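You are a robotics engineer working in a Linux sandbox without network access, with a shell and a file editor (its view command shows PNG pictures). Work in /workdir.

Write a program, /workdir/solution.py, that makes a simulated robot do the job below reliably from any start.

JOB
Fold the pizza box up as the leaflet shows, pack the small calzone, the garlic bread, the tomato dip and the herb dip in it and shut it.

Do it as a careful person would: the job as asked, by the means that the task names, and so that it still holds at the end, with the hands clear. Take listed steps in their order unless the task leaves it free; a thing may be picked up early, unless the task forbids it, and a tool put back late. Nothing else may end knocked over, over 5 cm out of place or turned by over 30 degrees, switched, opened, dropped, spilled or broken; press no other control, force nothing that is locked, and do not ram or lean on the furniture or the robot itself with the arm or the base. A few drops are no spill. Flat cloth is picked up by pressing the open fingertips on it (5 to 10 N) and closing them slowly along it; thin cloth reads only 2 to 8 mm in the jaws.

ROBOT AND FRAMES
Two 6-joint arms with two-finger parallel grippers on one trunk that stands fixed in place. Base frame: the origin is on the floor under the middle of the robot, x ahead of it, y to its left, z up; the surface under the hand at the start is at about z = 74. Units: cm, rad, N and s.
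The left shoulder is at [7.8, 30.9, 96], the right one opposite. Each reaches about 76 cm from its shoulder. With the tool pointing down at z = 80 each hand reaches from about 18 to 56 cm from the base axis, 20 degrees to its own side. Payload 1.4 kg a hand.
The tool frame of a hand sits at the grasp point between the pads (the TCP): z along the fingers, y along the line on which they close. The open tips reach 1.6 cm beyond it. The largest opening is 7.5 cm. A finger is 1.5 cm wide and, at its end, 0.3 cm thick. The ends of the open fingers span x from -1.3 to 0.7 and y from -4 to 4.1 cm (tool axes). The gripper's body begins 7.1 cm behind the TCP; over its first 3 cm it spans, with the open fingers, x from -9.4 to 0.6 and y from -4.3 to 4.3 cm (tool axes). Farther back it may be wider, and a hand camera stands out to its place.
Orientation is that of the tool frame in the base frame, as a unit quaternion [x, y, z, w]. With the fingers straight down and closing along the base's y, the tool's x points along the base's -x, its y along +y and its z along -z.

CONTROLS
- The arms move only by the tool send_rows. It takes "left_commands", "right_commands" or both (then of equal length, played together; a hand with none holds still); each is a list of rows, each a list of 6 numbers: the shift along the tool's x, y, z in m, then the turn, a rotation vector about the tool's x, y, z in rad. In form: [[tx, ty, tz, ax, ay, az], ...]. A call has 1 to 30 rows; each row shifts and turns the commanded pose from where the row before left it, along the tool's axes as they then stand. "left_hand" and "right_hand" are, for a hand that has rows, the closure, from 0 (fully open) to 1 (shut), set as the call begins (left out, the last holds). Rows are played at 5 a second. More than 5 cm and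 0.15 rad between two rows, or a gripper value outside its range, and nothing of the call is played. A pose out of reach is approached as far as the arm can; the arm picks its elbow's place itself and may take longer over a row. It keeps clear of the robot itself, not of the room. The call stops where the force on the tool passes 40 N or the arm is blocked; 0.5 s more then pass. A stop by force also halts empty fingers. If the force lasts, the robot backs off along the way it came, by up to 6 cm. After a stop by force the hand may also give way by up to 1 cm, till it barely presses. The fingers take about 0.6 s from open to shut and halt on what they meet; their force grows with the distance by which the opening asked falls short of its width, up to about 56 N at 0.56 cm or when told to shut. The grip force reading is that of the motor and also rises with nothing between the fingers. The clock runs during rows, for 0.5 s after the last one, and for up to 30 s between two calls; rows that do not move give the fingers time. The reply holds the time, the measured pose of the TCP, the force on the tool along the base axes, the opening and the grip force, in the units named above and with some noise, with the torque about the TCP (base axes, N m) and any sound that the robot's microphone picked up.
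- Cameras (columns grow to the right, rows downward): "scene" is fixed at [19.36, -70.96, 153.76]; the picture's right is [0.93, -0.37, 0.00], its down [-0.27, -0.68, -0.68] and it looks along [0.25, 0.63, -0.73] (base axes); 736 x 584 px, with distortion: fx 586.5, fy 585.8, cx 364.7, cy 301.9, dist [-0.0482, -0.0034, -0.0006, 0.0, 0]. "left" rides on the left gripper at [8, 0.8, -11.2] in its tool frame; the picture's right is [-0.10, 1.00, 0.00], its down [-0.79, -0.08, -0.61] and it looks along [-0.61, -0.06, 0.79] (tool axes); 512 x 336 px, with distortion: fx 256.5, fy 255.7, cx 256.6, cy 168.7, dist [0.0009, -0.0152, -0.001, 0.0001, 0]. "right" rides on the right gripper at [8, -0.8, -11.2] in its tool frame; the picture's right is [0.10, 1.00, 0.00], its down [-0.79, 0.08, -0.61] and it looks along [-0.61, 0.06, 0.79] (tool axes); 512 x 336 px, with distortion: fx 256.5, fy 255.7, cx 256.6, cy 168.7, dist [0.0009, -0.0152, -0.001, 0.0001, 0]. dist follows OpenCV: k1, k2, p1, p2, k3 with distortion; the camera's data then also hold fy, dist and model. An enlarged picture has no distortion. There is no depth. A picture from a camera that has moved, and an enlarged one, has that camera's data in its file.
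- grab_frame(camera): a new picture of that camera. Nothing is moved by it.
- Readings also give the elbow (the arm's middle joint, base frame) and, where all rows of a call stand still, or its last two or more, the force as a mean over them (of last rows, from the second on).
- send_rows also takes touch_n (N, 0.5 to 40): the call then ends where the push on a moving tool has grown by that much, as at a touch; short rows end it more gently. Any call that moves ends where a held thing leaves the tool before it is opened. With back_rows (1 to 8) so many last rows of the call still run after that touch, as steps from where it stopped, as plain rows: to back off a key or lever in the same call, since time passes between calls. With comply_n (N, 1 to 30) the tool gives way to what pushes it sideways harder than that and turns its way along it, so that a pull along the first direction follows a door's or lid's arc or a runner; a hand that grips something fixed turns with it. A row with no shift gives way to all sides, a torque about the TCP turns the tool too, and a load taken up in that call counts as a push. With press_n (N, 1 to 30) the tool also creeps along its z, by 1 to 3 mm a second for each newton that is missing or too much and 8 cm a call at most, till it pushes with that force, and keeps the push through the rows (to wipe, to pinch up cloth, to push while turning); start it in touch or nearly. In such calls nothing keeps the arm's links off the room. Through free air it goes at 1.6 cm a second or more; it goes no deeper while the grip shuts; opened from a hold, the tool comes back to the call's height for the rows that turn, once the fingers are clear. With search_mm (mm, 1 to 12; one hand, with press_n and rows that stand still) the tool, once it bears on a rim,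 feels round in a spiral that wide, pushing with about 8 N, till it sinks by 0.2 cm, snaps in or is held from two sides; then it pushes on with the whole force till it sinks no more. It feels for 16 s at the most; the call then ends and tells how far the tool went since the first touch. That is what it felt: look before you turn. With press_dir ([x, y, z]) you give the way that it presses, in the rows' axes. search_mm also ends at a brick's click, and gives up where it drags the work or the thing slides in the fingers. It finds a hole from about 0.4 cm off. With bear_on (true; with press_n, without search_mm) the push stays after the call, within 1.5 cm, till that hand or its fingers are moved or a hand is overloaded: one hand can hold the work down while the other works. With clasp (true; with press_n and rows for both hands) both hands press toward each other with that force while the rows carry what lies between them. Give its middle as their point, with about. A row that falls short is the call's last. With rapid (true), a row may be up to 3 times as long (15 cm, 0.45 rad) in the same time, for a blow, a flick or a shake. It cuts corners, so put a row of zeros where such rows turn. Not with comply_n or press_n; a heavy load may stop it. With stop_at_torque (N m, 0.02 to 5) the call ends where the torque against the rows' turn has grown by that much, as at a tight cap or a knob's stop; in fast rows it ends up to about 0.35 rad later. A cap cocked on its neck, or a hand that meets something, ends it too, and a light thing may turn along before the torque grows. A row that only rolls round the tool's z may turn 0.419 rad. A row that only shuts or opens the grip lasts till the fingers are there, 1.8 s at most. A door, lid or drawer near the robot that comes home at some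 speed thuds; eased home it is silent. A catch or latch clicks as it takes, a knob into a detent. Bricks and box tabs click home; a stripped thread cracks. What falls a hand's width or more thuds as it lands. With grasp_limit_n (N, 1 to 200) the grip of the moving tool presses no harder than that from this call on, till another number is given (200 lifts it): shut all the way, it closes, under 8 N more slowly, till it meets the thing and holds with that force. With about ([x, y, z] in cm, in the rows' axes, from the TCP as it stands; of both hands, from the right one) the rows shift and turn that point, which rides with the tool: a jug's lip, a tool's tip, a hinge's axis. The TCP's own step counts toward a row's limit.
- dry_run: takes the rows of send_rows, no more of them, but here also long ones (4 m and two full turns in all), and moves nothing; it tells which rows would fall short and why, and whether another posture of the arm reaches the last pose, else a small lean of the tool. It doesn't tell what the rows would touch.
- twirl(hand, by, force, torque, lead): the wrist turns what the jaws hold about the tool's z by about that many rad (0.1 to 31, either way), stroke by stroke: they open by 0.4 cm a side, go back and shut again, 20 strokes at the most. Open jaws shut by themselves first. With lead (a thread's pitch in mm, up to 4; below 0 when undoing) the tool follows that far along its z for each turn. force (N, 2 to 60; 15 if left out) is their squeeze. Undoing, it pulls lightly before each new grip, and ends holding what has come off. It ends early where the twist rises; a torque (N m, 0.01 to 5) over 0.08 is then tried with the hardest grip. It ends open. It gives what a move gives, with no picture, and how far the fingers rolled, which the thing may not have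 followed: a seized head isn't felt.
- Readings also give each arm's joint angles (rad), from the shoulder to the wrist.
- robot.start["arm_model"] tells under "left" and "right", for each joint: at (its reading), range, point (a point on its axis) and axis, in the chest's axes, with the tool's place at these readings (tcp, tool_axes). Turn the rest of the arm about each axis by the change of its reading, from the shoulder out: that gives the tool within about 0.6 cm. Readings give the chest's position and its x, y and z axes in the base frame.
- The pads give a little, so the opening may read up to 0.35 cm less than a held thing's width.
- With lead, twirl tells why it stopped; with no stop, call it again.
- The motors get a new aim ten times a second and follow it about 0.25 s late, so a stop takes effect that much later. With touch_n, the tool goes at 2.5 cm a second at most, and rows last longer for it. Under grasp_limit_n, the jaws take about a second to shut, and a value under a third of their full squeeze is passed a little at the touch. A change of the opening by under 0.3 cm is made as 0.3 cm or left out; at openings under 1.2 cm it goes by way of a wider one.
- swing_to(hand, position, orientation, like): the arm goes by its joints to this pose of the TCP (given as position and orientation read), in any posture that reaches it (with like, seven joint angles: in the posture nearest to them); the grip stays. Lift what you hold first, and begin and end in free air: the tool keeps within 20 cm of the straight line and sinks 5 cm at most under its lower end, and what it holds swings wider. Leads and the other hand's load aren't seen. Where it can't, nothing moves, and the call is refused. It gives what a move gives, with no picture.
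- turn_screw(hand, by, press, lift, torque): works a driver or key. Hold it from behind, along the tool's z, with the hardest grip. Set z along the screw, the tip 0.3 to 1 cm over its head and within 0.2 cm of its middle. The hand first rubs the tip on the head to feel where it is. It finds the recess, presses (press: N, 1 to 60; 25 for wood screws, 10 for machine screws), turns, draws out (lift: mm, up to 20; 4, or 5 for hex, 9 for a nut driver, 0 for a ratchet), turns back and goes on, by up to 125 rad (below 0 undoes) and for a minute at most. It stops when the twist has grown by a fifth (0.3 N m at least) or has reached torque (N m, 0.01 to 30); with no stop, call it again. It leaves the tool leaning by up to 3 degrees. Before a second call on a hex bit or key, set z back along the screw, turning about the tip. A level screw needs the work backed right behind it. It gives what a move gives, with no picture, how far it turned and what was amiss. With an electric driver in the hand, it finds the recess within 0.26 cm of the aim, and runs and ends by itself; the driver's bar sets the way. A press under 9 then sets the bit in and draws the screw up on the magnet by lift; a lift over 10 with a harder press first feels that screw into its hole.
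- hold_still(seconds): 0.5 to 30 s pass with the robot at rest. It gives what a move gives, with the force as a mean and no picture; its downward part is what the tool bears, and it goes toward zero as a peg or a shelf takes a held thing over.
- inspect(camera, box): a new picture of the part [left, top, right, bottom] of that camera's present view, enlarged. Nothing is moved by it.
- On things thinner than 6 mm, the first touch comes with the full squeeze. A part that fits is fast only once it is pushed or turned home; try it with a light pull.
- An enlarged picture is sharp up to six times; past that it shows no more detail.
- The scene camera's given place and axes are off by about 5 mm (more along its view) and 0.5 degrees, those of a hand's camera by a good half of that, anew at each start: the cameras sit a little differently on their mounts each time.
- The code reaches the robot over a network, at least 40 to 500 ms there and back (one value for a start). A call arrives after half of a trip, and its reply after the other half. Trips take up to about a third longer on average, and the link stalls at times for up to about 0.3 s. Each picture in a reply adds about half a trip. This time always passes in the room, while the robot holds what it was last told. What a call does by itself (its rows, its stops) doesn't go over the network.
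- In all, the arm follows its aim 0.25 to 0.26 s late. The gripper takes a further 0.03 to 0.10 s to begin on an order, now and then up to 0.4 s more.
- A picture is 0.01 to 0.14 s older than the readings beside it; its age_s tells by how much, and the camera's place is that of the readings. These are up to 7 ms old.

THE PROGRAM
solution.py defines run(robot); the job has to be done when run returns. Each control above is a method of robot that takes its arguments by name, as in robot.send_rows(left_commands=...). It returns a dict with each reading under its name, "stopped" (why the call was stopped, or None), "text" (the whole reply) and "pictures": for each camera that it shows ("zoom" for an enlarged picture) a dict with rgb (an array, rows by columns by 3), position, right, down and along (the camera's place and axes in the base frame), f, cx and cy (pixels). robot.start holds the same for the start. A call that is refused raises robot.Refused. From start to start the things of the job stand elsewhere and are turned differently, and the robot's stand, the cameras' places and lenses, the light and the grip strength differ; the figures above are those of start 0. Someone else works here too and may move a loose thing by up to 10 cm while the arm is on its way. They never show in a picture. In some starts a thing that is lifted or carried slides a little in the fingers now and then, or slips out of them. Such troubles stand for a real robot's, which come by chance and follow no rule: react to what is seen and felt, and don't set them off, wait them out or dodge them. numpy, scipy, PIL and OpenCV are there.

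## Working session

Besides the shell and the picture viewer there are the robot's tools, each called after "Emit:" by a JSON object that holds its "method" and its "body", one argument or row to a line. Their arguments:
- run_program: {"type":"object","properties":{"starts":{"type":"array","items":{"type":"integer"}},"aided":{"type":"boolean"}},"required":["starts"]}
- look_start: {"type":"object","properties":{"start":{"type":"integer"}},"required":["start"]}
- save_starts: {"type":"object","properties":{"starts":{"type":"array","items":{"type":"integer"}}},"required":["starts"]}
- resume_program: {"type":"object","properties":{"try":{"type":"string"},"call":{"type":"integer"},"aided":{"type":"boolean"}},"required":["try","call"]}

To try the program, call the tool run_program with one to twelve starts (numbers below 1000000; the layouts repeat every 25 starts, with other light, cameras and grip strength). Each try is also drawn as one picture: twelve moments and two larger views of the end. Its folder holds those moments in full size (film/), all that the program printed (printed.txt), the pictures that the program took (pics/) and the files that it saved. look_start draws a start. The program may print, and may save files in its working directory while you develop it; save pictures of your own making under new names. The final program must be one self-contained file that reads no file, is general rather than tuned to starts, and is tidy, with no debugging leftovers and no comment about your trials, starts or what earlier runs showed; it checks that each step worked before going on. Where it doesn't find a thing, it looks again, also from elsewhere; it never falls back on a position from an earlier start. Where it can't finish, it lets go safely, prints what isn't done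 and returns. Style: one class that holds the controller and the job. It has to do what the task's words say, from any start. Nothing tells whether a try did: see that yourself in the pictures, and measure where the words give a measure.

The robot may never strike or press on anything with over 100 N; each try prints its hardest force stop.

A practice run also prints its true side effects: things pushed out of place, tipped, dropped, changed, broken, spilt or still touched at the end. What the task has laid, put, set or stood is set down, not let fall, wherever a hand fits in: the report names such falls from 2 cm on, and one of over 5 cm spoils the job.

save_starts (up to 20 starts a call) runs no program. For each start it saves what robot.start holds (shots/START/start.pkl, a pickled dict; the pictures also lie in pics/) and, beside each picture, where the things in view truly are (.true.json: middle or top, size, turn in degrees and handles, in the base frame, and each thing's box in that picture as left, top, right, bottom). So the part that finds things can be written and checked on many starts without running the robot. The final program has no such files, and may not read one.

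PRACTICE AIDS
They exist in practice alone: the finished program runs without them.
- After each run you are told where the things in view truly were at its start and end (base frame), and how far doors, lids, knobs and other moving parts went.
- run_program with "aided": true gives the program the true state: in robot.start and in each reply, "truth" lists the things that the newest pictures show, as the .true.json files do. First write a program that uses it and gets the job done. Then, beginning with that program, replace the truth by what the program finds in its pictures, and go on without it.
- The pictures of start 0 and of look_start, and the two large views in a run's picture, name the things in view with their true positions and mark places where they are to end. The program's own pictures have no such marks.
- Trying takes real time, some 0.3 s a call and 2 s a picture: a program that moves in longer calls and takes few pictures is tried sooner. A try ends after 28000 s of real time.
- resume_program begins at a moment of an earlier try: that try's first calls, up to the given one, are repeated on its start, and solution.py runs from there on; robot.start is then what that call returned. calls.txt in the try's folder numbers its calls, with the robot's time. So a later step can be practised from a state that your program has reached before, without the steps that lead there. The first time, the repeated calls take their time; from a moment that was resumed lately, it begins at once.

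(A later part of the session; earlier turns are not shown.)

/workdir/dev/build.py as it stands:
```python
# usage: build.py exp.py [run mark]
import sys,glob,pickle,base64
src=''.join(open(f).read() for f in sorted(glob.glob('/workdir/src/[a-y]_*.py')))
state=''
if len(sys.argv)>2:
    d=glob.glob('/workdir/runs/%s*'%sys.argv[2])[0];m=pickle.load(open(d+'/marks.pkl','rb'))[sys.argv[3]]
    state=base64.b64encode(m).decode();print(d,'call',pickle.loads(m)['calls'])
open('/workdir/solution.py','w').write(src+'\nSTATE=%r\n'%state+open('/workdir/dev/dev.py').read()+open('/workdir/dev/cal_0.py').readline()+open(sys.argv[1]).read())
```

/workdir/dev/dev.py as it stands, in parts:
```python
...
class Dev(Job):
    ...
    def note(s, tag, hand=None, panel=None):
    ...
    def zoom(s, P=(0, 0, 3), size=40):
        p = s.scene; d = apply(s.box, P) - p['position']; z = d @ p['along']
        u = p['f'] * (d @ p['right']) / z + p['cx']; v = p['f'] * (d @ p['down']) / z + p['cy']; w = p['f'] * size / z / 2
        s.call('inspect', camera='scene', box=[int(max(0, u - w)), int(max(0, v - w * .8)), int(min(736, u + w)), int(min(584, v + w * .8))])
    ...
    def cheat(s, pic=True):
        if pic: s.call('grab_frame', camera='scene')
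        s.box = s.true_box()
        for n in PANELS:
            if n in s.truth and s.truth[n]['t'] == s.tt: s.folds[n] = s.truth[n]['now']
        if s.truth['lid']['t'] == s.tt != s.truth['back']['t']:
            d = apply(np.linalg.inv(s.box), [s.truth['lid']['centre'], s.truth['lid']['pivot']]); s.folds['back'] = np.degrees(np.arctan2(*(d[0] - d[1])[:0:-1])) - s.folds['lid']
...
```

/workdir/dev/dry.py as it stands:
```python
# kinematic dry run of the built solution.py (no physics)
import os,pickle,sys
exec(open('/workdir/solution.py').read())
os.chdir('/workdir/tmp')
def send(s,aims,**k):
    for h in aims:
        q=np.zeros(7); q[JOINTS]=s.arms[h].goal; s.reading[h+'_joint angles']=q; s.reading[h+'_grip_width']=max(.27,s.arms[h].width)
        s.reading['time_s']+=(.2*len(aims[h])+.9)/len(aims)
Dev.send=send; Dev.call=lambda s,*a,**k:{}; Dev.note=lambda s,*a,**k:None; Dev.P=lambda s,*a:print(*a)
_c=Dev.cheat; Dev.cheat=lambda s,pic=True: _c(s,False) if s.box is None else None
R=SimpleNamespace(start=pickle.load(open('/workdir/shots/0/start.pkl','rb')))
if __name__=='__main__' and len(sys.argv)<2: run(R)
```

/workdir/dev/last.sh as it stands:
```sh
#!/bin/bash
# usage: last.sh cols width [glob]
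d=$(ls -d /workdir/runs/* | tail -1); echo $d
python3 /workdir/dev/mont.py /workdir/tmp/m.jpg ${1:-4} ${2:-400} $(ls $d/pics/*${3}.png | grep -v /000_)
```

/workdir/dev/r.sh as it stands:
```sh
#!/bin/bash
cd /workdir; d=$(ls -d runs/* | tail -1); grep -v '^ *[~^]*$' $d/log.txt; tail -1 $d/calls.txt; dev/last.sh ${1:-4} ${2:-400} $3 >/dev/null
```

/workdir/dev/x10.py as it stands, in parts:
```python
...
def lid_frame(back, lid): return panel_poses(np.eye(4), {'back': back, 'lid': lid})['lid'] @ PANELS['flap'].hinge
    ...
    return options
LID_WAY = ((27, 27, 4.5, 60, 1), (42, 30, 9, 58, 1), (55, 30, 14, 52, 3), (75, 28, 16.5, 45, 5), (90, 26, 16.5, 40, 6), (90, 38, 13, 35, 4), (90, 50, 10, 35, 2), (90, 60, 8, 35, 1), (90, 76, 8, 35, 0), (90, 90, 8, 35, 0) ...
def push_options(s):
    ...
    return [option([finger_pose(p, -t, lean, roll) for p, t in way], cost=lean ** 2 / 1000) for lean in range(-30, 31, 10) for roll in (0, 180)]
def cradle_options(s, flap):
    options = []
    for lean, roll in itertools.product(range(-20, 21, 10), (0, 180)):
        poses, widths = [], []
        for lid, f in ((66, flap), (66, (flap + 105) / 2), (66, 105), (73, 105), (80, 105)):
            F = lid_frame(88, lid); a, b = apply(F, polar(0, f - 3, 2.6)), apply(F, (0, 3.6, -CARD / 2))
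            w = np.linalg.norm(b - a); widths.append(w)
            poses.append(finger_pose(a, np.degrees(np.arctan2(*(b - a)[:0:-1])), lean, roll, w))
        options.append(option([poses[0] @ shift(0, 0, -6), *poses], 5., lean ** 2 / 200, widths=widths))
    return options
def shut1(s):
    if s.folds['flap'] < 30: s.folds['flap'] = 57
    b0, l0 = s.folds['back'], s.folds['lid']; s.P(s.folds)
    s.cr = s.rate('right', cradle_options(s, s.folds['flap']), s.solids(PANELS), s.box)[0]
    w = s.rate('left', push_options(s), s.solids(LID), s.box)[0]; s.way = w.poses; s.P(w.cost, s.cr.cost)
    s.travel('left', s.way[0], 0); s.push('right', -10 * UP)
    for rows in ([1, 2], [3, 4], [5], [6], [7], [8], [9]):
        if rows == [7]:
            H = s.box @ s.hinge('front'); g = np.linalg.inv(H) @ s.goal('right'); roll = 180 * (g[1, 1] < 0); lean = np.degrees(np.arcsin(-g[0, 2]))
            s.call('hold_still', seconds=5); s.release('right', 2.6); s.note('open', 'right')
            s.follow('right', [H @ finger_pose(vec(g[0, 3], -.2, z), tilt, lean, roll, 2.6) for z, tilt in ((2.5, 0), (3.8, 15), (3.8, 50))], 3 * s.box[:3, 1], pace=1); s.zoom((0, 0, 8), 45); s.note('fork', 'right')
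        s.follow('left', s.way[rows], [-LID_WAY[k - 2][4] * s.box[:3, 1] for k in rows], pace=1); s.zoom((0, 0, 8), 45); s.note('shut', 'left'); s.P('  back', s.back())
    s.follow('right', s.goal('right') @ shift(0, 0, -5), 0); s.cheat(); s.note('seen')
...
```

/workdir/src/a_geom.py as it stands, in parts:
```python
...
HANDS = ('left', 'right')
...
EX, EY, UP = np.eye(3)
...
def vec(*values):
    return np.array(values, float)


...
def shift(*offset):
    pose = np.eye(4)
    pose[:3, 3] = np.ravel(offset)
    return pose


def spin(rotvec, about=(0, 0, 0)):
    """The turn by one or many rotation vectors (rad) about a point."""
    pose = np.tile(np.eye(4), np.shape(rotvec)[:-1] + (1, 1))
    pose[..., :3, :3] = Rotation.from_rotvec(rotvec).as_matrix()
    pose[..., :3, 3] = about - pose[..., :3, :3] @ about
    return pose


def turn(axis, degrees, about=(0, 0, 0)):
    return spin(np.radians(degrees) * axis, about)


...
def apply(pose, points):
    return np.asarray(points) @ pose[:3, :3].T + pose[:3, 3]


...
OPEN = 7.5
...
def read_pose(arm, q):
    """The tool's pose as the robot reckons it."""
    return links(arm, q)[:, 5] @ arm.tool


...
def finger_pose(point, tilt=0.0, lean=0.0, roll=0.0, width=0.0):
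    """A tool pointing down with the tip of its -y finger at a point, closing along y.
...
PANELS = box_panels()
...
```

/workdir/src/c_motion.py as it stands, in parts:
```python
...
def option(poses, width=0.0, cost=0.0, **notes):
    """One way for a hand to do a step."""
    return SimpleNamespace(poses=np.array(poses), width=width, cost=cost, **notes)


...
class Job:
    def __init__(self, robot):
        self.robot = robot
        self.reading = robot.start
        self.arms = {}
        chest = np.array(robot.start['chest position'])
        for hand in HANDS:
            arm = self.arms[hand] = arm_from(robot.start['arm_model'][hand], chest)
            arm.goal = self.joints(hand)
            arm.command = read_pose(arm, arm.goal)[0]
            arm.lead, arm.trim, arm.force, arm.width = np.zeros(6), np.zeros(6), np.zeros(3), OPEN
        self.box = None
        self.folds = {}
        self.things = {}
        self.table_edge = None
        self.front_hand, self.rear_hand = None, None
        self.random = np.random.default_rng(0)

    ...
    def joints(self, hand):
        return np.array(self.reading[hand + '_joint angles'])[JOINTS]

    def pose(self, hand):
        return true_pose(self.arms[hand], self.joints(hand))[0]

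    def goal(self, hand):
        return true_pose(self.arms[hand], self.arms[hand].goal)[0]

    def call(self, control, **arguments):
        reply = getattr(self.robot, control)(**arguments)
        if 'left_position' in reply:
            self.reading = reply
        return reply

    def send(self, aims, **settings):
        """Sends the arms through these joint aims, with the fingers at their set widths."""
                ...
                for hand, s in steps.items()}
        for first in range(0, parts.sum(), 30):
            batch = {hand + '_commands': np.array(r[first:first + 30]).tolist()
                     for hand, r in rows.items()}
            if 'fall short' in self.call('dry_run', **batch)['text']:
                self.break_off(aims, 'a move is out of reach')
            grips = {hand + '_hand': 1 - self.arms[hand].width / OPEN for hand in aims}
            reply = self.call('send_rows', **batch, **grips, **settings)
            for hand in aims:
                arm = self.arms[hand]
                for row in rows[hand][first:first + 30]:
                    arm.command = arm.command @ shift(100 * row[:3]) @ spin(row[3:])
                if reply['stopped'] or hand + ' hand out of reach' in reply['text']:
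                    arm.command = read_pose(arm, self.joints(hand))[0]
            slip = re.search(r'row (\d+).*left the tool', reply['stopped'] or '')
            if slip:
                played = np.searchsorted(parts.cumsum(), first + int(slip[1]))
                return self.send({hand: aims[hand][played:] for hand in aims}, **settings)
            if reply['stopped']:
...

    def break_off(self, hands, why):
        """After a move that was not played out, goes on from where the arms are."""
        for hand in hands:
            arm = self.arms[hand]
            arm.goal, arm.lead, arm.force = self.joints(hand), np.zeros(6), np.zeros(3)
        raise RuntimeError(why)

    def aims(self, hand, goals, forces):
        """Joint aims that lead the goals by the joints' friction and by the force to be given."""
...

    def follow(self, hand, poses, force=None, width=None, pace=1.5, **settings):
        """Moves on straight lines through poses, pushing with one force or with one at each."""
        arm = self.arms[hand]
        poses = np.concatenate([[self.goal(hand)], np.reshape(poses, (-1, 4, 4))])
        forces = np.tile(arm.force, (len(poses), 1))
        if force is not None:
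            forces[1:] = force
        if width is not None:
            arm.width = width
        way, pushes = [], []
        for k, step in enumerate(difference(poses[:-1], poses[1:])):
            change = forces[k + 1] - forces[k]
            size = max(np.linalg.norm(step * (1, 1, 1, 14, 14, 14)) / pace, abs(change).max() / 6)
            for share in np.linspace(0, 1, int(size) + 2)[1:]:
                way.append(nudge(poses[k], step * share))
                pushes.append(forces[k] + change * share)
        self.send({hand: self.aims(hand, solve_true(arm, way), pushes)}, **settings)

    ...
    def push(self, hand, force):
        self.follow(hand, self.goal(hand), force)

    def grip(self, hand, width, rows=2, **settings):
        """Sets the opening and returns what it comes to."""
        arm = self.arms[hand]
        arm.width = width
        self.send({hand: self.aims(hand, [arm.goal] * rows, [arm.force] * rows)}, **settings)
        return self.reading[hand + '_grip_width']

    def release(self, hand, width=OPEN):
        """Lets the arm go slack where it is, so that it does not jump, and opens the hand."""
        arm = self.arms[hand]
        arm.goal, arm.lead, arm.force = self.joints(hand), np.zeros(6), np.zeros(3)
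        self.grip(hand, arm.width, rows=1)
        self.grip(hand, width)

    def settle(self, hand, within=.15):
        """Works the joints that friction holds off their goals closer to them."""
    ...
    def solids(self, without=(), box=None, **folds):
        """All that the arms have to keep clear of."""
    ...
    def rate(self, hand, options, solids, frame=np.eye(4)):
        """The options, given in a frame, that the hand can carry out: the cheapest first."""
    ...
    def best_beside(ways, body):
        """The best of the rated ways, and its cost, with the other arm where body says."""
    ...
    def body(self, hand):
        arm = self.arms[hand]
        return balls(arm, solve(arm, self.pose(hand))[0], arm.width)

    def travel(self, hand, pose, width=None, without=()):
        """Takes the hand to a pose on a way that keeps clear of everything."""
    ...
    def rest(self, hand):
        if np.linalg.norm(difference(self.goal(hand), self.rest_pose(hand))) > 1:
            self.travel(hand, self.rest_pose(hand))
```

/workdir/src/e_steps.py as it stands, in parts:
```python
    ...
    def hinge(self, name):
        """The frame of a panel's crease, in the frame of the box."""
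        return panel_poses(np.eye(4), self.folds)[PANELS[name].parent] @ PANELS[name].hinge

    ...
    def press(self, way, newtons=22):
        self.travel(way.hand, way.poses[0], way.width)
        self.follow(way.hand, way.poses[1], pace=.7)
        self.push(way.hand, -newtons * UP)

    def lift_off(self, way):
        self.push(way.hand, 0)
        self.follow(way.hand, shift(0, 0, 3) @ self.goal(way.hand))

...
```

View /workdir/tmp/m.jpg

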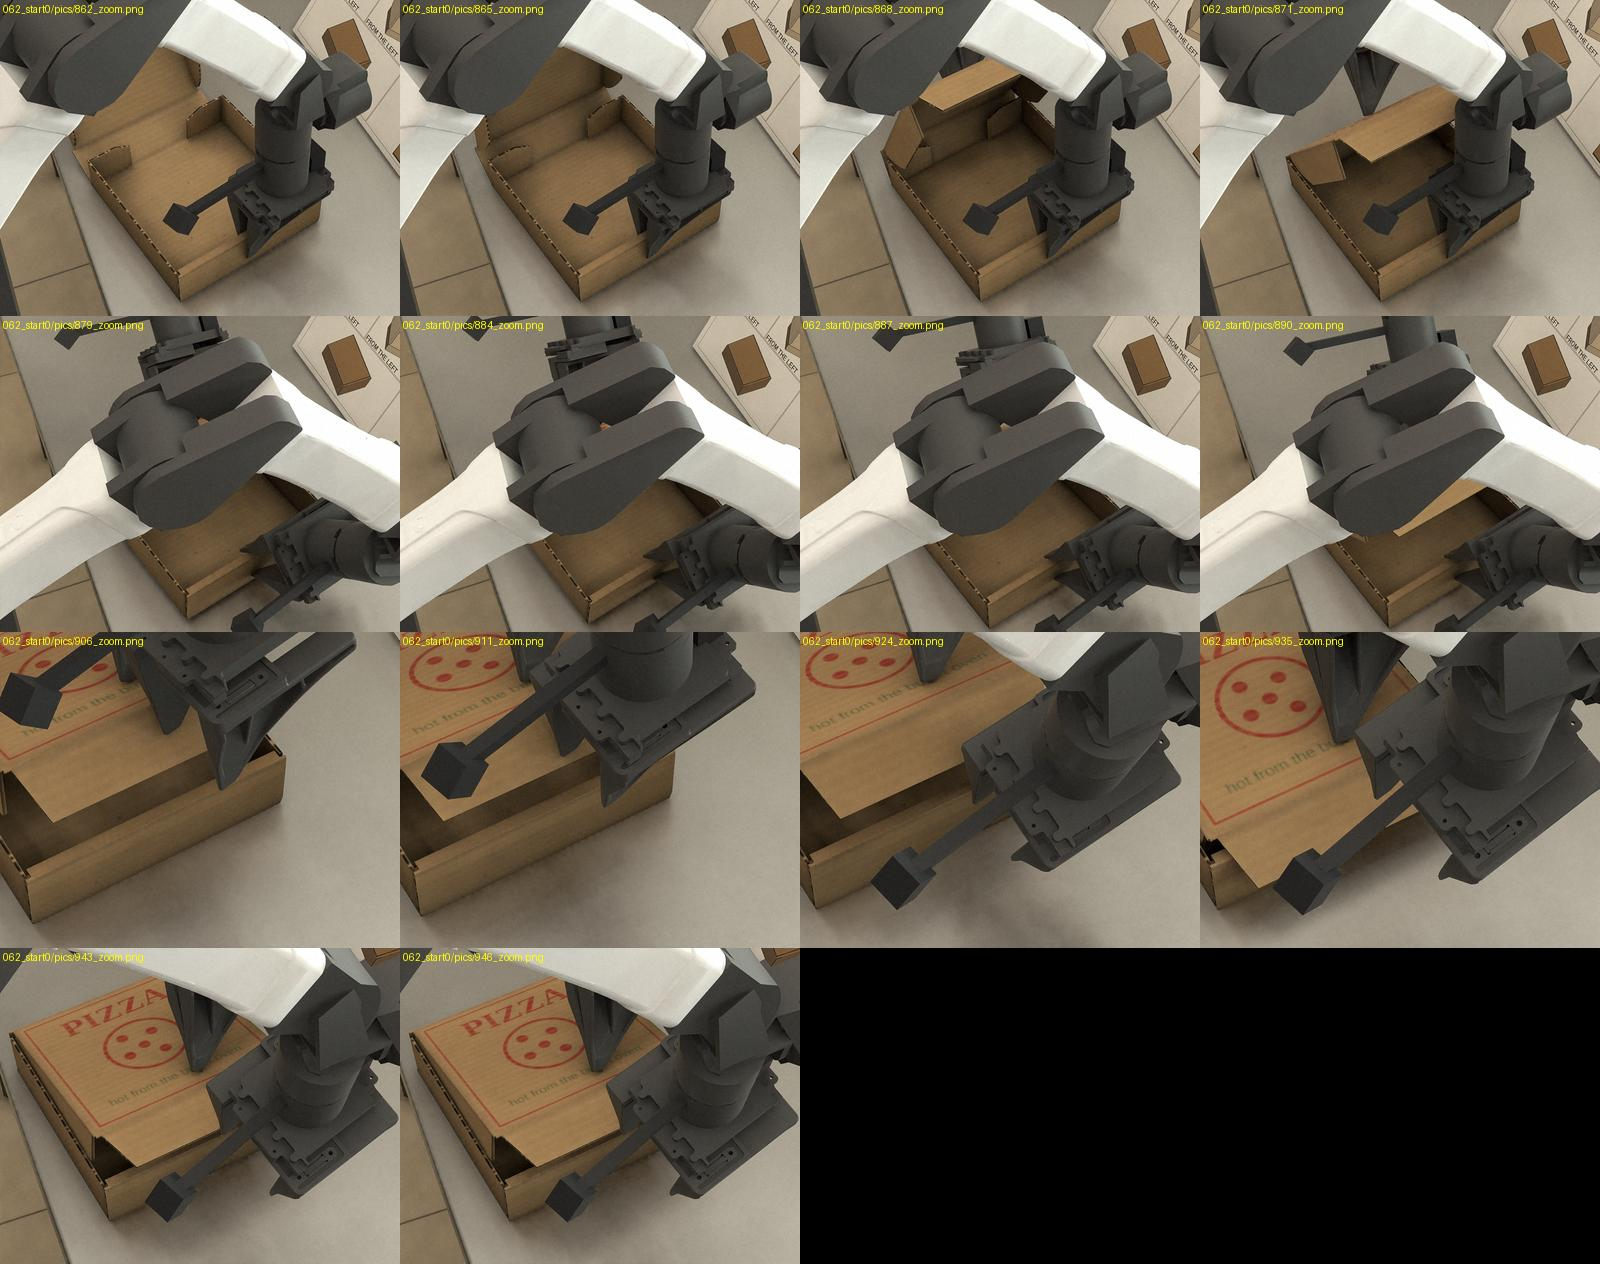

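```bash
cd /workdir
python3 - <<'E'
s=open('src/c_motion.py').read()
old=s[s.index("            for hand in aims:\n                arm = self.arms[hand]\n                for row in rows"):s.index("    def break_off")]
new='''            for hand, arm in self.arms.items():
                for row in rows.get(hand, [])[first:first + 30]:
                    arm.command = arm.command @ shift(100 * row[:3]) @ spin(row[3:])
                if reply['stopped'] or hand + ' hand out of reach' in reply['text']:
                    arm.command = read_pose(arm, self.joints(hand))[0]
            slip = re.search(r'row (\\d+).*left the tool', reply['stopped'] or '')
            if slip:
                played = np.searchsorted(parts.cumsum(), first + int(slip[1]))
                return self.send({hand: aims[hand][played:] if hand in aims else self.staying(hand)
                                  for hand in HANDS}, **settings)
            if reply['stopped']:
                self.break_off(HANDS, 'a move was stopped')

'''
s=s.replace(old,new)
s=s.replace('''    def follow(self, hand''','''    def staying(self, hand, rows=1):
        arm = self.arms[hand]
        return self.aims(hand, [arm.goal] * rows, [arm.force] * rows)

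    def follow(self, hand''')
s=s.replace('''        arm = self.arms[hand]
        arm.width = width
        self.send({hand: self.aims(hand, [arm.goal] * rows, [arm.force] * rows)}, **settings)''','''        self.arms[hand].width = width
        self.send({hand: self.staying(hand, rows)}, **settings)''')
open('src/c_motion.py','w').write(s)
s=open('dev/x10.py').read()
a=s.index("LID_WAY ="); b=s.index("def cradle_options")
s=s[:a]+'''LID_WAY = ((24, 30, 4.5, 60, 0, 1), (38, 36, 9, 58, 0, 1), (52, 42, 13, 52, 0, 2), (72, 42, 14.5, 45, 0, 3), (86, 40, 14.5, 40, 0, 3), (88, 40, 14, 28, 0, 3), (90, 42, 14, 28, 6.3, 3), (90, 54, 14, 32, 6.3, 3), (90, 64, 14, 36, 6.3, 3), (90, 78, 14, 26, 6.3, 0), (90, 90, 14, 18, 6.3, 0))
def push_options(s):
    edge = lid_frame(s.folds['back'], s.folds['lid'])[:3, 3]
    way = [(edge + (0, y, -4.5), 60, 0) for y in (3, -3.5)] + [(apply(lid_frame(b, l), (0, u, -.3)), t, w) for b, l, u, t, w, _ in LID_WAY]
    return [option([finger_pose(p, -t, lean, roll, w) for p, t, w in way], cost=lean ** 2 / 1000) for lean in range(-30, 31, 10) for roll in (0, 180)]
'''+s[b:]
a=s.index("    s.travel('left', s.way[0], 0)")
s=s[:a]+'''    s.release('right', 3); s.follow('right', shift(1.1 * UP) @ s.goal('right')); s.settle('right'); s.grip('right', 0, 3)
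    s.travel('left', s.way[0], 0); s.push('right', -10 * UP); Y = s.box[:3, 1]
    for rows in ([1, 2, 3, 4], [5, 6], [7], [8], [9], [10]):
        if rows == [7]:
            H = s.box @ s.hinge('front'); g = np.linalg.inv(H) @ s.goal('right'); roll = 180 * (g[1, 1] < 0); lean = np.degrees(np.arcsin(-g[0, 2]))
            s.call('hold_still', seconds=5); s.release('right', 1.5); s.note('open', 'right')
            s.follow('right', [H @ finger_pose(vec(g[0, 3], -.2, 2.6), tilt, lean, roll, 4) for tilt in (5, 25, 48)], 2 * Y, 4, pace=1.5); s.zoom((0, 0, 8), 45); s.note('fork', 'right')
        s.follow('left', s.way[rows], [-LID_WAY[k - 2][5] * (Y + UP * (k > 6)) for k in rows], LID_WAY[rows[-1] - 2][4], pace=1.2); s.call('grab_frame', camera='right'); s.note('shut', 'left')
    s.follow('right', s.goal('right') @ shift(0, 0, -5), 0); s.cheat(); s.note('seen')
def shut2(s):
    assert s.truth['lid']['now'] > 40 or s.calls < 790
    s.folds.update(back=90, lid=64); w = s.rate('right', cradle_options(s, s.folds['flap']), s.solids(PANELS), s.box)[0]; Y = s.box[:3, 1]
    s.travel('right', w.poses[0], w.widths[0]); s.follow('right', w.poses[1], pace=.8); s.settle('right', .3); s.zoom((0, 0, 6), 32); s.note('cradle', 'right'); s.note('', 'left')
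    for k in (1, 2): s.follow('right', w.poses[k + 1], 3 * Y - 2 * UP, w.widths[k]); s.zoom((0, 0, 6), 32); s.note('fold', 'right')
    s.follow('right', w.poses[4], pace=.8); s.note('low', 'right'); s.follow('right', w.poses[5], pace=.5); s.zoom((0, 0, 6), 32); s.note('in', 'right')
def shut3(s):
    assert s.truth['flap']['now'] > 80 or s.calls < 790
    Y = s.box[:3, 1]
    s.follow('left', s.way[11], -10 * UP - 3 * Y, pace=.8); s.note('keeps', 'left')
    s.release('right', 6); s.follow('right', s.goal('right') @ shift(0, 0, -5)); s.zoom((0, 0, 6), 32); s.note('free', 'right')
    w = s.rate('right', [option([shift(0, -7, z) @ turn(UP, yaw) @ finger_pose(0, lean=lean) for z in (12, 5.2)], OPEN, lean ** 2 / 500) for yaw in range(0, 360, 30) for lean in (-20, 0, 20)], s.solids(PANELS), s.box)
    w = s.best_beside(w, s.body('left'))[1]; w.width = 0
    s.press(w, 18); s.zoom((0, 0, 6), 32); s.note('home', 'right'); s.push('left', 0); s.follow('left', s.goal('left') @ shift(0, 0, -6)); s.call('hold_still', seconds=5); s.note('home', 'right')
    s.lift_off(w); s.folds.update(lid=90, flap=90); s.rest('right'); s.zoom((0, 0, 5), 32); s.note('off'); s.call('hold_still', seconds=30); s.zoom((0, 0, 5), 32); s.note('later')
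STEPS = [back_ears, lid_up, wings, flap2, shut1, shut2, shut3]
'''
open('dev/x10.py','w').write(s)
E
python3 dev/build.py dev/x10.py 060 flap2 && time python3 dev/dry.py | grep -v front
```

```text
/workdir/runs/060_start0 call 784
0.37272027471345215 0.5
== shut1: call 784, 880 s
== shut2: call 784, 895 s
== shut3: call 784, 919 s
real	0m1.120s
user	0m1.148s
sys	0m0.123s
```

Emit:
{"method": "resume_program", "body": {
  "try": "060_start0",
  "call": 784,
  "aided": true
}}

```text
start 0: the program ran to its end; ended at 970 s after 93 calls; force stops 0; side effects: none; picture: runs/063_start0/film.png
truly, at the start (base frame, cm): pizza box middle [47.5, -14.2, 74.1], turned -1.0 degrees; small calzone middle [54.0, 33.8, 76.5], turned 142.0 degrees; pizza box inside top [47.5, -14.0, 74.3], turned -1.0 degrees; garlic bread middle [43.7, 42.0, 76.2], turned 142.0 degrees; tomato dip middle [33.7, -41.8, 75.5], turned -107.0 degrees; herb dip middle [56.1, -43.2, 75.5], turned 125.0 degrees; serving board middle [49.4, 37.6, 74.5], turned 52.0 degrees; pizza box left side middle [35.4, -13.9, 74.1], turned to 0.0 degrees (shut 90.0, open 0.0); pizza box left front ear middle [35.1, -26.7, 74.1], turned to -0.0 degrees (shut 90.0, open 0.0); pizza box left back ear middle [35.7, -1.3, 74.1], turned to 0.0 degrees (shut 90.0, open 0.0); pizza box lid flap middle [48.4, 22.2, 74.1], turned to 0.0 degrees (shut 90.0, open 0.0); pizza box front wall middle [47.2, -26.8, 74.1], turned to -0.0 degrees (shut 90.0, open 0.0); pizza box back wall middle [47.8, -1.6, 74.1], turned to -0.0 degrees (shut 90.0, open 0.0); pizza box wall top middle [47.1, -29.6, 74.1], turned to -0.0 degrees (shut 90.0, open 0.0); pizza box inner wall middle [47.1, -32.4, 74.1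], turned to 0.0 degrees (shut 90.0, open 0.0); pizza box left lid wing middle [37.0, 11.1, 74.1], turned to 0.0 degrees (shut 90.0, open 0.0)
truly, at the end (base frame, cm): pizza box middle [39.7, -11.4, 74.1], turned 11.0 degrees; small calzone middle [54.0, 33.8, 76.5], turned 142.0 degrees; garlic bread middle [43.7, 42.0, 76.2], turned 142.0 degrees; tomato dip middle [33.7, -41.8, 75.5], turned -107.0 degrees; herb dip middle [56.1, -43.2, 75.5], turned 125.0 degrees; pizza box back wall middle [37.7, -1.4, 76.6], turned to 89.0 degrees (shut 90.0, open 0.0); pizza box right back ear middle [44.6, -0.4, 76.6], turned to 89.7 degrees (shut 90.0, open 0.0); pizza box left back ear middle [31.0, -3.1, 76.6], turned to 89.5 degrees (shut 90.0, open 0.0); pizza box lid middle [39.6, -10.8, 78.7], turned to 93.0 degrees (shut 90.0, open 0.0); pizza box right lid wing middle [48.7, -9.3, 76.8], turned to 88.4 degrees (shut 90.0, open 0.0); pizza box right side middle [49.2, -9.6, 76.6], turned to 89.5 degrees (shut 90.0, open 0.0); pizza box left lid wing middle [30.5, -12.9, 76.8], turned to 88.3 degrees (shut 90.0, open 0.0); pizza box left side middle [30.2, -13.3, 76.6], turned to 89.5 degrees (shut 90.0, open 0.0); pizza box wall top middle [41.6, -21.1, 79.1], turned to 86.3 degrees (shut 90.0, open 0.0); pizza box lid flap middle [41.4, -20.3, 76.4], turned to 87.0 degrees (shut 90.0, open 0.0); pizza box inner wall middle [41.5, -20.7, 76.7], turned to 92.8 degrees (shut 90.0, open 0.0)
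truly, parts that move: pizza box left side turns from 90 (shut) to 0 (open) degrees: 0 at the start, 0 to 89.5 on the way, 89.5 at the end; pizza box left front ear turns from 90 (shut) to 0 (open) degrees: -0 at the start, -0 to 89.6 on the way, 89.6 at the end; pizza box left back ear turns from 90 (shut) to 0 (open) degrees: 0 at the start, 0 to 91.1 on the way, 89.5 at the end; pizza box lid flap turns from 90 (shut) to 0 (open) degrees: 0 at the start, 0 to 93.1 on the way, 87 at the end; pizza box front wall turns from 90 (shut) to 0 (open) degrees: -0 at the start, -0 to 90.5 on the way, 89.4 at the end; pizza box back wall turns from 90 (shut) to 0 (open) degrees: -0 at the start, -0 to 90.5 on the way, 89 at the end; pizza box wall top turns from 90 (shut) to 0 (open) degrees: -0 at the start, -0 to 88.7 on the way, 86.3 at the end; pizza box inner wall turns from 90 (shut) to 0 (open) degrees: 0 at the start, 0 to 93.4 on the way, 92.8 at the end
```

```bash
cd /workdir && dev/r.sh 3 400 zoom | grep -v "^{'front"
```

```text
0.37272027471345215 0.5
travel miss left [ -2.  45.  -2. -15. -12. -23.]
shut l [ 0.2 13. 9.9] e [ 0.2 -0.1 -0.4] F [-1. 2. 1.] w0.00 pb=[40.1, -12.2, 74.2]/13/0 ls=89 lfe=90 lbe=89 fl=57 fr=91 ba=44 to=87 in=93 lw=88 li=50 rfe=90 rs=89 rbe=93 rw=88
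shut l [0.2 7.4 9.3] e [ 0.2 -0.5 0.3] F [-1. 3. 1.] w0.00 ba=80 li=49
open r [ -0.3 -10.1 2.6] e [-0. -0. 0.] F [1. 0. 0.] w1.48 pb=[40.1, -12.3, 74.1]/13/0 fr=89 to=86 li=48
fork r [-0.3 -8.4 4.4] e [-0.1 0.7 0.2] F [-3. 1. 0.] w3.98 pb=[39.8, -11.2, 74.1]/13/0 ba=87 li=46
shut l [0.2 6.8 9. ] e [ 0.2 -0.5 -0.4] F [-3. 2. 2.] w0.00 pb=[39.9, -11.2, 74.1]/13/0 lbe=90 ba=91 li=47
shut l [0.2 8.7 7.5] e [ 0.2 -0.9 -0.1] F [ 1. -2. 1.] w6.36 pb=[39.7, -11.4, 74.1]/13/0 ba=90 li=53
shut l [0. 8.1 6.6] e [ 0. -0.6 -0.1] F [1. 1. 3.] w6.36 ba=91 li=59
shut l [-0. 7.9 5.8] e [-0. -0.1 -0. ] F [-1. 2. 5.] w6.36 pb=[39.8, -11.6, 74.1]/13/0 lbe=91 li=64
seen pb=[40.0, -11.8, 74.1]/13/0
== shut1: call 825, 889 s
cradle r [-0.1 -6.5 11.8] e [-0.1 -0. -0.3] F [ 3. -1. -0.] w5.58 pb=[40.0, -11.9, 74.1]/12/0 lbe=90 fl=58 li=66
 l [-0. 7.7 5.6] e [ 0.2 -0.4 -0.2] F [-0. 2. 3.] w6.36
fold r [-0.1 -6. 11.6] e [-0.1 0.2 -0.1] F [ 2. -3. 2.] w4.99 fl=80 ba=90 li=67
fold r [-0.1 -6. 10.9] e [-0.1 -0.3 -0.6] F [ 1. -3. 1.] w4.13 lbe=89 fl=91 ba=86 li=73
low r [-0.4 -6.4 8.8] e [-0.4 -0. -0.6] F [ 0. -2. 3.] w4.10 pb=[39.8, -11.7, 74.1]/12/0 li=80 rbe=89
in r [-0.5 -6.7 6.7] e [-0.5 0. -0.7] F [-0. -3. 1.] w4.10 pb=[39.7, -11.6, 74.1]/11/0 ba=87 li=86
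== shut2: call 847, 908 s
keeps l [-0.2 8.4 4.1] e [-0. 0.5 -0.9] F [-2. 5. 8.] w6.36 pb=[39.6, -11.3, 74.1]/11/0 lbe=90 fl=93 ba=90 rbe=90
free r [-1.3 -8.6 10.8] e [-0. 0.4 0.2] F [ 0. -0. -1.] w6.01 pb=[39.7, -11.4, 74.1]/11/0 fl=88 li=92
home r [-0.5 -6.9 4.3] e [-0.5 0.1 -0.9] F [ 1. -0. 20.] w0.00 rs=90
home r [-0.5 -6.9 4.3] e [-0.5 0.1 -0.9] F [ 0. 2. 21.] w0.00 fl=87 ba=89 li=93
off ls=90
later
== shut3: call 877, 969 s
877 969.3 s inspect
```

View /workdir/tmp/m.jpg

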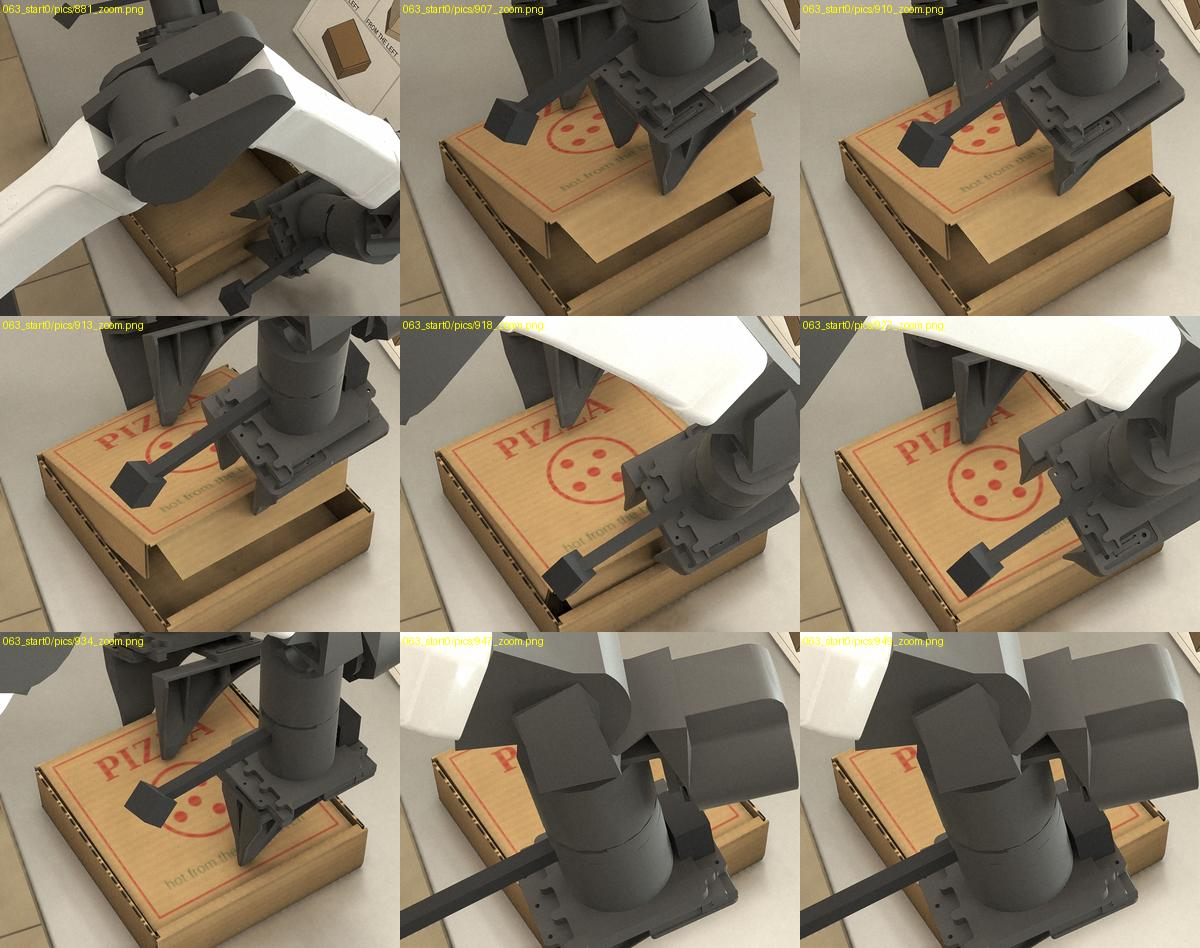

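```bash
cd /workdir
cat dev/fit0.py dev/cal1.py dev/cal0.py; sed -n '/class Kin/,/^class /p' dev/base.py | head -80; cat dev/cam.py
```

```text
import sys; sys.path.insert(0,'/workdir/dev')
from cam import *
from base0 import *
HALF=[(0,-20.4),(3.55,-20.4),(3.75,-20.7),(6.85,-20.7),(7.08,-20.4),(9.05,-20.4),(9.4,-15.1),(9.8,-15.1),None,(9.98,-15.77),(13.25,-15.77),(14.35,-13.75),(14.35,-9.9),(14.52,-9.9),(14.52,9.9),(14.35,9.9),(14.35,13.5),(13.28,15.53),(9.98,15.53),None,(10.95,16.7),(11.7,17.6),(12.4,18.7),(13.3,20.35),(13.3,32.25),(9.27,33.75),None,(8.72,34.45),(7.55,38.57),(0,38.57)]
def outline(step=0.5):
    P=[];N=[]
    for a,b in zip(HALF,HALF[1:]):
        if a is None or b is None: continue
        a=np.array(a);b=np.array(b);L=np.linalg.norm(b-a)
        if L<0.6: continue
        n=max(1,int(L/step));t=(b-a)/L
        for k in range(n):
            p=a+(b-a)*(k+.5)/n
            for s in(1,-1): P.append([s*p[0],p[1],0.28]);N.append([s*t[1],-t[0],0])
    return np.array(P),np.array(N)
OP,ON=outline()
def chroma(rgb):
    f=cv2.GaussianBlur(rgb.astype(np.float32),(0,0),0.8)
    return (f[...,0]-f[...,2]),f.max(-1)
def withpose(p,pos,R):
    q=dict(p);q['position']=pos;q['right'],q['down'],q['along']=R.T;return q
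def camR(p): return Rot.from_matrix(np.array([p['right'],p['down'],p['along']]).T).as_matrix()
def fitcam(p,box,dbg=None):
    Rb=rv([0,0,box[2]]);P=OP@Rb.T+[box[0],box[1],74];N=ON@Rb.T
    C,V=chroma(p['rgb']);h,w=C.shape
    Cn=C/(V+10)
    pos=p['position'].copy();R=camR(p);pos0=pos.copy();R0=R.copy()
    for rad in(40,40,30,20,12,8,5,4,3,3):
        q=withpose(p,pos,R);uv=project(q,P)
        T=np.cross(N,[0,0,1]);t=project(q,P+.05*T)-uv;t/=np.linalg.norm(t,axis=1)[:,None];n=np.c_[t[:,1],-t[:,0]]
        n*=np.sign(((project(q,P+.05*N)-uv)*n).sum(1))[:,None]
        dcam=(P-pos)@R
        ok=(dcam[:,2]>2)&(np.abs(dcam[:,:2]/dcam[:,2:]).max(1)<1.2)&(uv[:,0]>3)&(uv[:,0]<w-4)&(uv[:,1]>3)&(uv[:,1]<h-4)
        s=np.arange(-rad-3,rad+3.1,.5);G=(uv[:,None]+s[None,:,None]*n[:,None]).astype(np.float32)
        c,v,cn=[cv2.remap(a,G[...,0],G[...,1],cv2.INTER_LINEAR,borderMode=cv2.BORDER_REPLICATE) for a in(C,V,Cn)]
        g=(c[:,4:-8]-c[:,8:-4])*(v[:,12:]>0.5*v[:,:-12])*(cn[:,:-12]>.25)*(cn[:,12:]<cn[:,:-12]-.12)
        k=g.argmax(1);ok&=g.max(1)>8;d=s[6:-6][k]
        if ok.sum()<25: return None
        tgt=uv+d[:,None]*n
        for it in range(4):
            def res(x): return ((project(withpose(p,pos+x[:3],rv(x[3:])@R),P[ok])-tgt[ok])*n[ok]).sum(1)
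            r=res(np.zeros(6));Jm=np.array([(res(np.eye(6)[i]*1e-4)-r)/1e-4 for i in range(6)]).T
            sc=max(.5,rad/4);wt=1/(1+(r/sc)**2)/sc**2
            pr=np.array([1/1.5]*3+[1/.1]*3)**2*(10 if rad>10 else 1)
            H=Jm.T@(Jm*wt[:,None])+np.diag(pr)
            x=-np.linalg.solve(H,Jm.T@(wt*r)+pr*np.r_[pos-pos0,logR(R@R0.T)])
            pos=pos+x[:3];R=rv(x[3:])@R
    if dbg is not None:
        im=p['rgb'].copy()
        for u,o in zip(project(withpose(p,pos,R),P),ok):
            if abs(u).max()<1e4: cv2.circle(im,tuple(np.round(u).astype(int).tolist()),1,(0,255,0) if o else (255,0,0),-1)
        dbg.append(im)
    return pos,R,(np.abs(r)<1).sum(),np.median(np.abs(r)),np.sqrt(np.diag(np.linalg.inv(H)))
if __name__=='__main__':
    import json
    from mont import mont
    box=json.load(open('dev/poses.json'))['0']
    for run in sys.argv[1:]:
        st,log=pickle.load(open(run+'/log.pkl','rb'));dbg=[];data=[]
        for kind,cmd,r in log:
            if kind!='grab': continue
            h=list(r['pictures'])[0];p=r['pictures'][h]
            if 'left_position' not in r: r=prev(log,r) if 0 else [x[2] for x in log[:[id(y[2]) for y in log].index(id(r))] if 'left_position' in x[2]][-1]
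            f=fitcam(p,box,dbg)
            if f is None: continue
            K=Kin(st['arm_model'][h]);q=np.array(r[h+'_joint angles'])[J]
            tp=np.array(r[h+'_position']);dR=f[1]@camR(p).T
            tt=f[0]+dR@(tp-p['position'])
            pp,RR,Jm,_=K.fk(q,True)
            dq=np.linalg.solve(Jm,np.r_[tt-tp,logR(dR)])
            if f[2]>60 and f[4][:3].max()<.15:
                print(h[0],'q',q,'dTCP',tt-tp,'rot',np.degrees(logR(dR)).round(1),'dq',(dq*1000).round().astype(int),f[2],'%.2f'%f[3])
                data.append((h,q,tp,tt,dR,K.ik(*cmd[h],q)[0],pp-tp))
        pickle.dump((st['arm_model'],data),open(run+'/cal.pkl','wb'))
        mont(dbg[::4],'tmp/m.jpg',4,400)
import sys; sys.path.insert(0,'/workdir/dev')
from base import *
am,data=pickle.load(open(sys.argv[1]+'/cal.pkl','rb'));cal={}
for hh in HANDS:
    K=Kin(am[hh]);W=A(*[1/.07]*3,*[1/.003]*3)
    for it in range(5):
        H=np.diag(1/K.PRIOR**2);g=-H@K.x;rs=[]
        for h,q,tp,tt,dR,qc,e in data:
            if h!=hh: continue
            p,R,B=K.true(q,np.sign(qc-q),True);r=np.r_[tt-p,logR(dR@K.fk(q)[1]@R.T)];rs.append(r)
            B=B*W[:,None];H+=B.T@B;g+=B.T@(r*W)
        K.x+=np.linalg.solve(H,g)
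    print(hh,np.std(rs,0)*[1,1,1,57,57,57],(K.x/K.PRIOR).round(1),file=sys.stderr)
    cal[hh]=K.x.round(5).tolist()
print('CAL=',cal)
print('AM=',am)
import sys; sys.path.insert(0,'/workdir/dev')
from base0 import *
def sk(v): return np.array([[0,-v[2],v[1]],[v[2],0,-v[0]],[-v[1],v[0],0]])
for run in sys.argv[1:]:
    am,data=pickle.load(open(run+'/cal.pkl','rb'))
    for hh in('right','left'):
        K=Kin(am[hh]);blocks={k:[] for k in('off','mount','sag','lash','base')};y=[]
        for h,q,tp,tt,dR,qc,e in data:
            if h!=hh: continue
            p,R,Jm,P=K.fk(q,True)
            blocks['off'].append(Jm*.03)
            M=np.zeros((6,6));M[:3,:3]=R*.3;M[3:,3:]=R*.006;blocks['mount'].append(M)
            coms=[(P[1]+P[2])/2,(P[2]+P[3])/2,(P[4]+P[3])/2,(P[5]+P[4])/2,(P[5]*2+p)/3];ms=[1.3,1.,.45,.4,.7]
            tq=np.array([sum(m*9.8*np.cross((c-P[j])/100,[0,0,-1])@Jm[3:,j] for i,(c,m) in enumerate(zip(coms,ms)) if i+1>=j) for j in range(6)])
            blocks['sag'].append(Jm*tq*.01)
            blocks['lash'].append(Jm*np.sign(qc-q)*.005)
            M=np.eye(6);M[:3,3:]=-sk(p-[47,-14,74]);blocks['base'].append(M*[.5,.5,.5,.01,.01,.01])
            y.append(np.r_[tt-tp,logR(dR)])
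        W=np.tile([1/.07]*3+[1/.003]*3,len(y));y=np.concatenate(y)
        print(run,hh,'fk err',np.abs([d[6] for d in data if d[0]==hh]).max(0))
        for ks in(['off','mount'],['off','mount','sag'],['off','mount','sag','lash'],['off','mount','base'],['off','mount','sag','lash','base']):
            A=np.hstack([np.vstack(blocks[k]) for k in ks]);Aw=A*W[:,None]
            x=np.linalg.solve(Aw.T@Aw+np.eye(A.shape[1]),Aw.T@(y*W));r=(y-A@x).reshape(-1,6)
            print('  ',len(ks),ks[-1],r[:,:3].std(0),np.degrees(r[:,3:].std(0)),' | '.join(' '.join('%.1f'%v for v in x[i:i+6]) for i in range(0,len(x),6)))
class Kin:
    PRIOR=np.r_[[.6,.6,.6,.012,.012,.03],np.tile([.15,.15,.15,.006,.006,.03],5),[.003,.003,.015,.015],[.003]*6,[.3]*3,[.006]*3]
    def __init__(s,m,chest=(0,0,96.)):
        s.at=np.array(m['at'])[J]; s.rng=np.array(m['range'])[J]
        s.pt=np.array(m['point'])[J]+chest; s.ax=np.array(m['axis'])[J]; s.ax/=np.linalg.norm(s.ax,axis=1)[:,None]
        s.p0=np.array(m['tcp'])+chest; s.R0=Rot.from_matrix(np.array(m['tool_axes']).T).as_matrix()
        s.x=np.zeros(52)
        refs=[A(1,0,0),s.pt[2]-s.pt[1],s.pt[3]-s.pt[2],s.ax[4],s.ax[5],s.R0[:,0]]
        refs=[A(1,0,0),A(0,0,1)]+refs[1:3]+[s.ax[3],s.ax[4]]
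        s.fr=[]
        for a,r in zip(s.ax,refs):
            u=unit(r-a*(a@r)); s.fr.append(np.array([u,np.cross(a,u),a]).T)
    def chain(s,q,x=None):
        R=np.eye(3);t=np.zeros(3);F=[];P=[]
        for i in range(6):
            Ri=rv(s.ax[i]*(q[i]-s.at[i]))
            if x is not None:
                t=t+R@s.fr[i]@x[6*i:6*i+3]; Ri=rv(s.fr[i]@x[6*i+3:6*i+6])@Ri
            F.append(R@s.fr[i]);P.append(R@s.pt[i]+t)
            t=t+R@(s.pt[i]-Ri@s.pt[i]);R=R@Ri
        return R@s.p0+t,R@s.R0,np.array(F),np.array(P)
    def jac(s,q):
        p,R,F,P=s.chain(q);a=F[:,:,2]
        return np.vstack([np.cross(a,p-P).T,a.T])
    def grav(s,q):
        p,R,F,P=s.chain(q)
        c=np.vstack([(P[1:5]+P[2:6])/2,(P[5]*2+p)/3]);m=A(1.3,1,.45,.4,.7)
        M=np.cumsum(m[::-1])[::-1][:4];C=np.cumsum((c*m[:,None])[::-1],0)[::-1][:4]
        d=C-M[:,None]*P[1:5];a=F[1:5,:,2]
        return .098*(-d[:,1]*a[:,0]+d[:,0]*a[:,1])
    def fk(s,q): return s.chain(q)[:2]
    def true(s,q,lash=0,full=False):
        g=s.grav(q);qq=q+np.r_[0,g*s.x[36:40],0]+lash*s.x[40:46]
        p,R,F,P=s.chain(qq,s.x)
        if not full: return p,R
        B=np.zeros((6,52))
        for i in range(6):
            B[:3,6*i:6*i+3]=F[i];B[:3,6*i+3:6*i+6]=-sk(p-P[i])@F[i];B[3:,6*i+3:6*i+6]=F[i]
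        Jm=B[:,5:36:6];B[:,36:40]=Jm[:,1:5]*g;B[:,40:46]=Jm*lash
        B[:3,46:49]=R;B[3:,49:52]=R
        return p+R@s.x[46:49],R@rv(s.x[49:52]),B
    def spheres(s,q,width):
        p,R,F,P=s.chain(q,s.x);out=[]
        def rod(a,b,r,n): out.append(np.c_[np.linspace(a,b,n),np.full(n,r)])
        ax=F[2][:,2];fore=rv(ax*.24)@unit(P[3]-P[2])
        rod(P[1],P[2],4.3,7);rod(P[2]-ax*1.5,P[2]+ax*1.5,5,2);rod(P[3]-fore*21,P[3]-fore*18,5,2);rod(P[3]-fore*15,P[3],3.8,6)
        rod(P[3]-ax*1.5,P[3]+ax*1.5,3.9,2)
        w=p+R@A(-4.4,0,-16.65);o=unit(P[4]-w)
        rod(w+o*4.5,w+o*7.5,3.8,2);rod((P[3]+P[4])/2,P[4],3.8,1)
        H=hand_spheres(width);out.append(np.c_[p+H[:,:3]@R.T,H[:,3]])
        return np.vstack(out)
    def ik(s,p,R,q=None,n=40,true=True):
        q=(s.at if q is None else np.array(q)).copy()
        W=np.array([1,1,1,15,15,15.])
        for i in range(n):
            pp,RR=s.true(q) if true else s.fk(q)
            e=np.r_[p-pp,logR(R@RR.T)]*W
            if np.linalg.norm(e)<1e-2: break
            Jw=s.jac(q)*W[:,None]
            d=np.linalg.solve(Jw.T@Jw+0.5*np.eye(6),Jw.T@e)
            d*=min(1,0.5/np.abs(d).max())
            q=np.clip(q+d,s.rng[:,0]+.03,s.rng[:,1]-.03)
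        return q,np.linalg.norm(e)
    def solve(s,p,R,q=None):
        best=None
        az=np.arctan2(p[1]-s.pt[0,1],p[0]-s.pt[0,0])*s.ax[0,2]
        for q0 in ([] if q is None else [q])+[A(az,.6,1.4,.8,1.57,r) for r in(0,1.5,-1.5)]:
            r=s.ik(p,R,q0)
            if r[1]<.02: return r
            if best is None or r[1]<best[1]: best=r
        return best
FPOS=A(7,28,16,21,17,13)/1000
FNEG=A(6,33,22,20,17,13)/1000
class Short(Exception): pass
import numpy as np, cv2
def project(p,P):
    d=np.asarray(P,float)-p['position']
    z=d@p['along']; x=d@p['right']/z; y=d@p['down']/z
    if 'dist' in p:
        k1,k2,p1,p2,k3=p['dist']; r2=x*x+y*y
        s=1+k1*r2+k2*r2*r2+k3*r2**3
        x,y=x*s+2*p1*x*y+p2*(r2+2*x*x), y*s+p1*(r2+2*y*y)+2*p2*x*y
    return np.stack([p['f']*x+p['cx'],p.get('fy',p['f'])*y+p['cy']],-1)
def ray(p,uv):
    uv=np.asarray(uv,float).reshape(-1,1,2)
    K=np.array([[p['f'],0,p['cx']],[0,p.get('fy',p['f']),p['cy']],[0,0,1]])
    xy=cv2.undistortPoints(uv,K,np.array(p.get('dist',np.zeros(5)),float)).reshape(-1,2)
    return xy[:,:1]*p['right']+xy[:,1:]*p['down']+p['along']
def on_z(p,uv,z):
    r=ray(p,uv); return p['position']+r*((z-p['position'][2])/r[:,2:])
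def ortho(pics,P):
    acc=np.zeros(P.shape[:2]+(3,),np.uint8)
    for p in pics:
        uv=project(p,P).astype(np.float32); h,w=p['rgb'].shape[:2]
        ok=(uv[...,0]>1)&(uv[...,0]<w-2)&(uv[...,1]>1)&(uv[...,1]<h-2)
        im=cv2.remap(p['rgb'],uv[...,0],uv[...,1],cv2.INTER_LINEAR)
        acc[ok]=im[ok]
    return acc
def loadpic(f):
    import json
    from PIL import Image
    d=json.load(open(f[:-4]+'.json'))
    for k in ('position','right','down','along'): d[k]=np.array(d[k])
    d['rgb']=np.array(Image.open(f).convert('RGB')); return d
```

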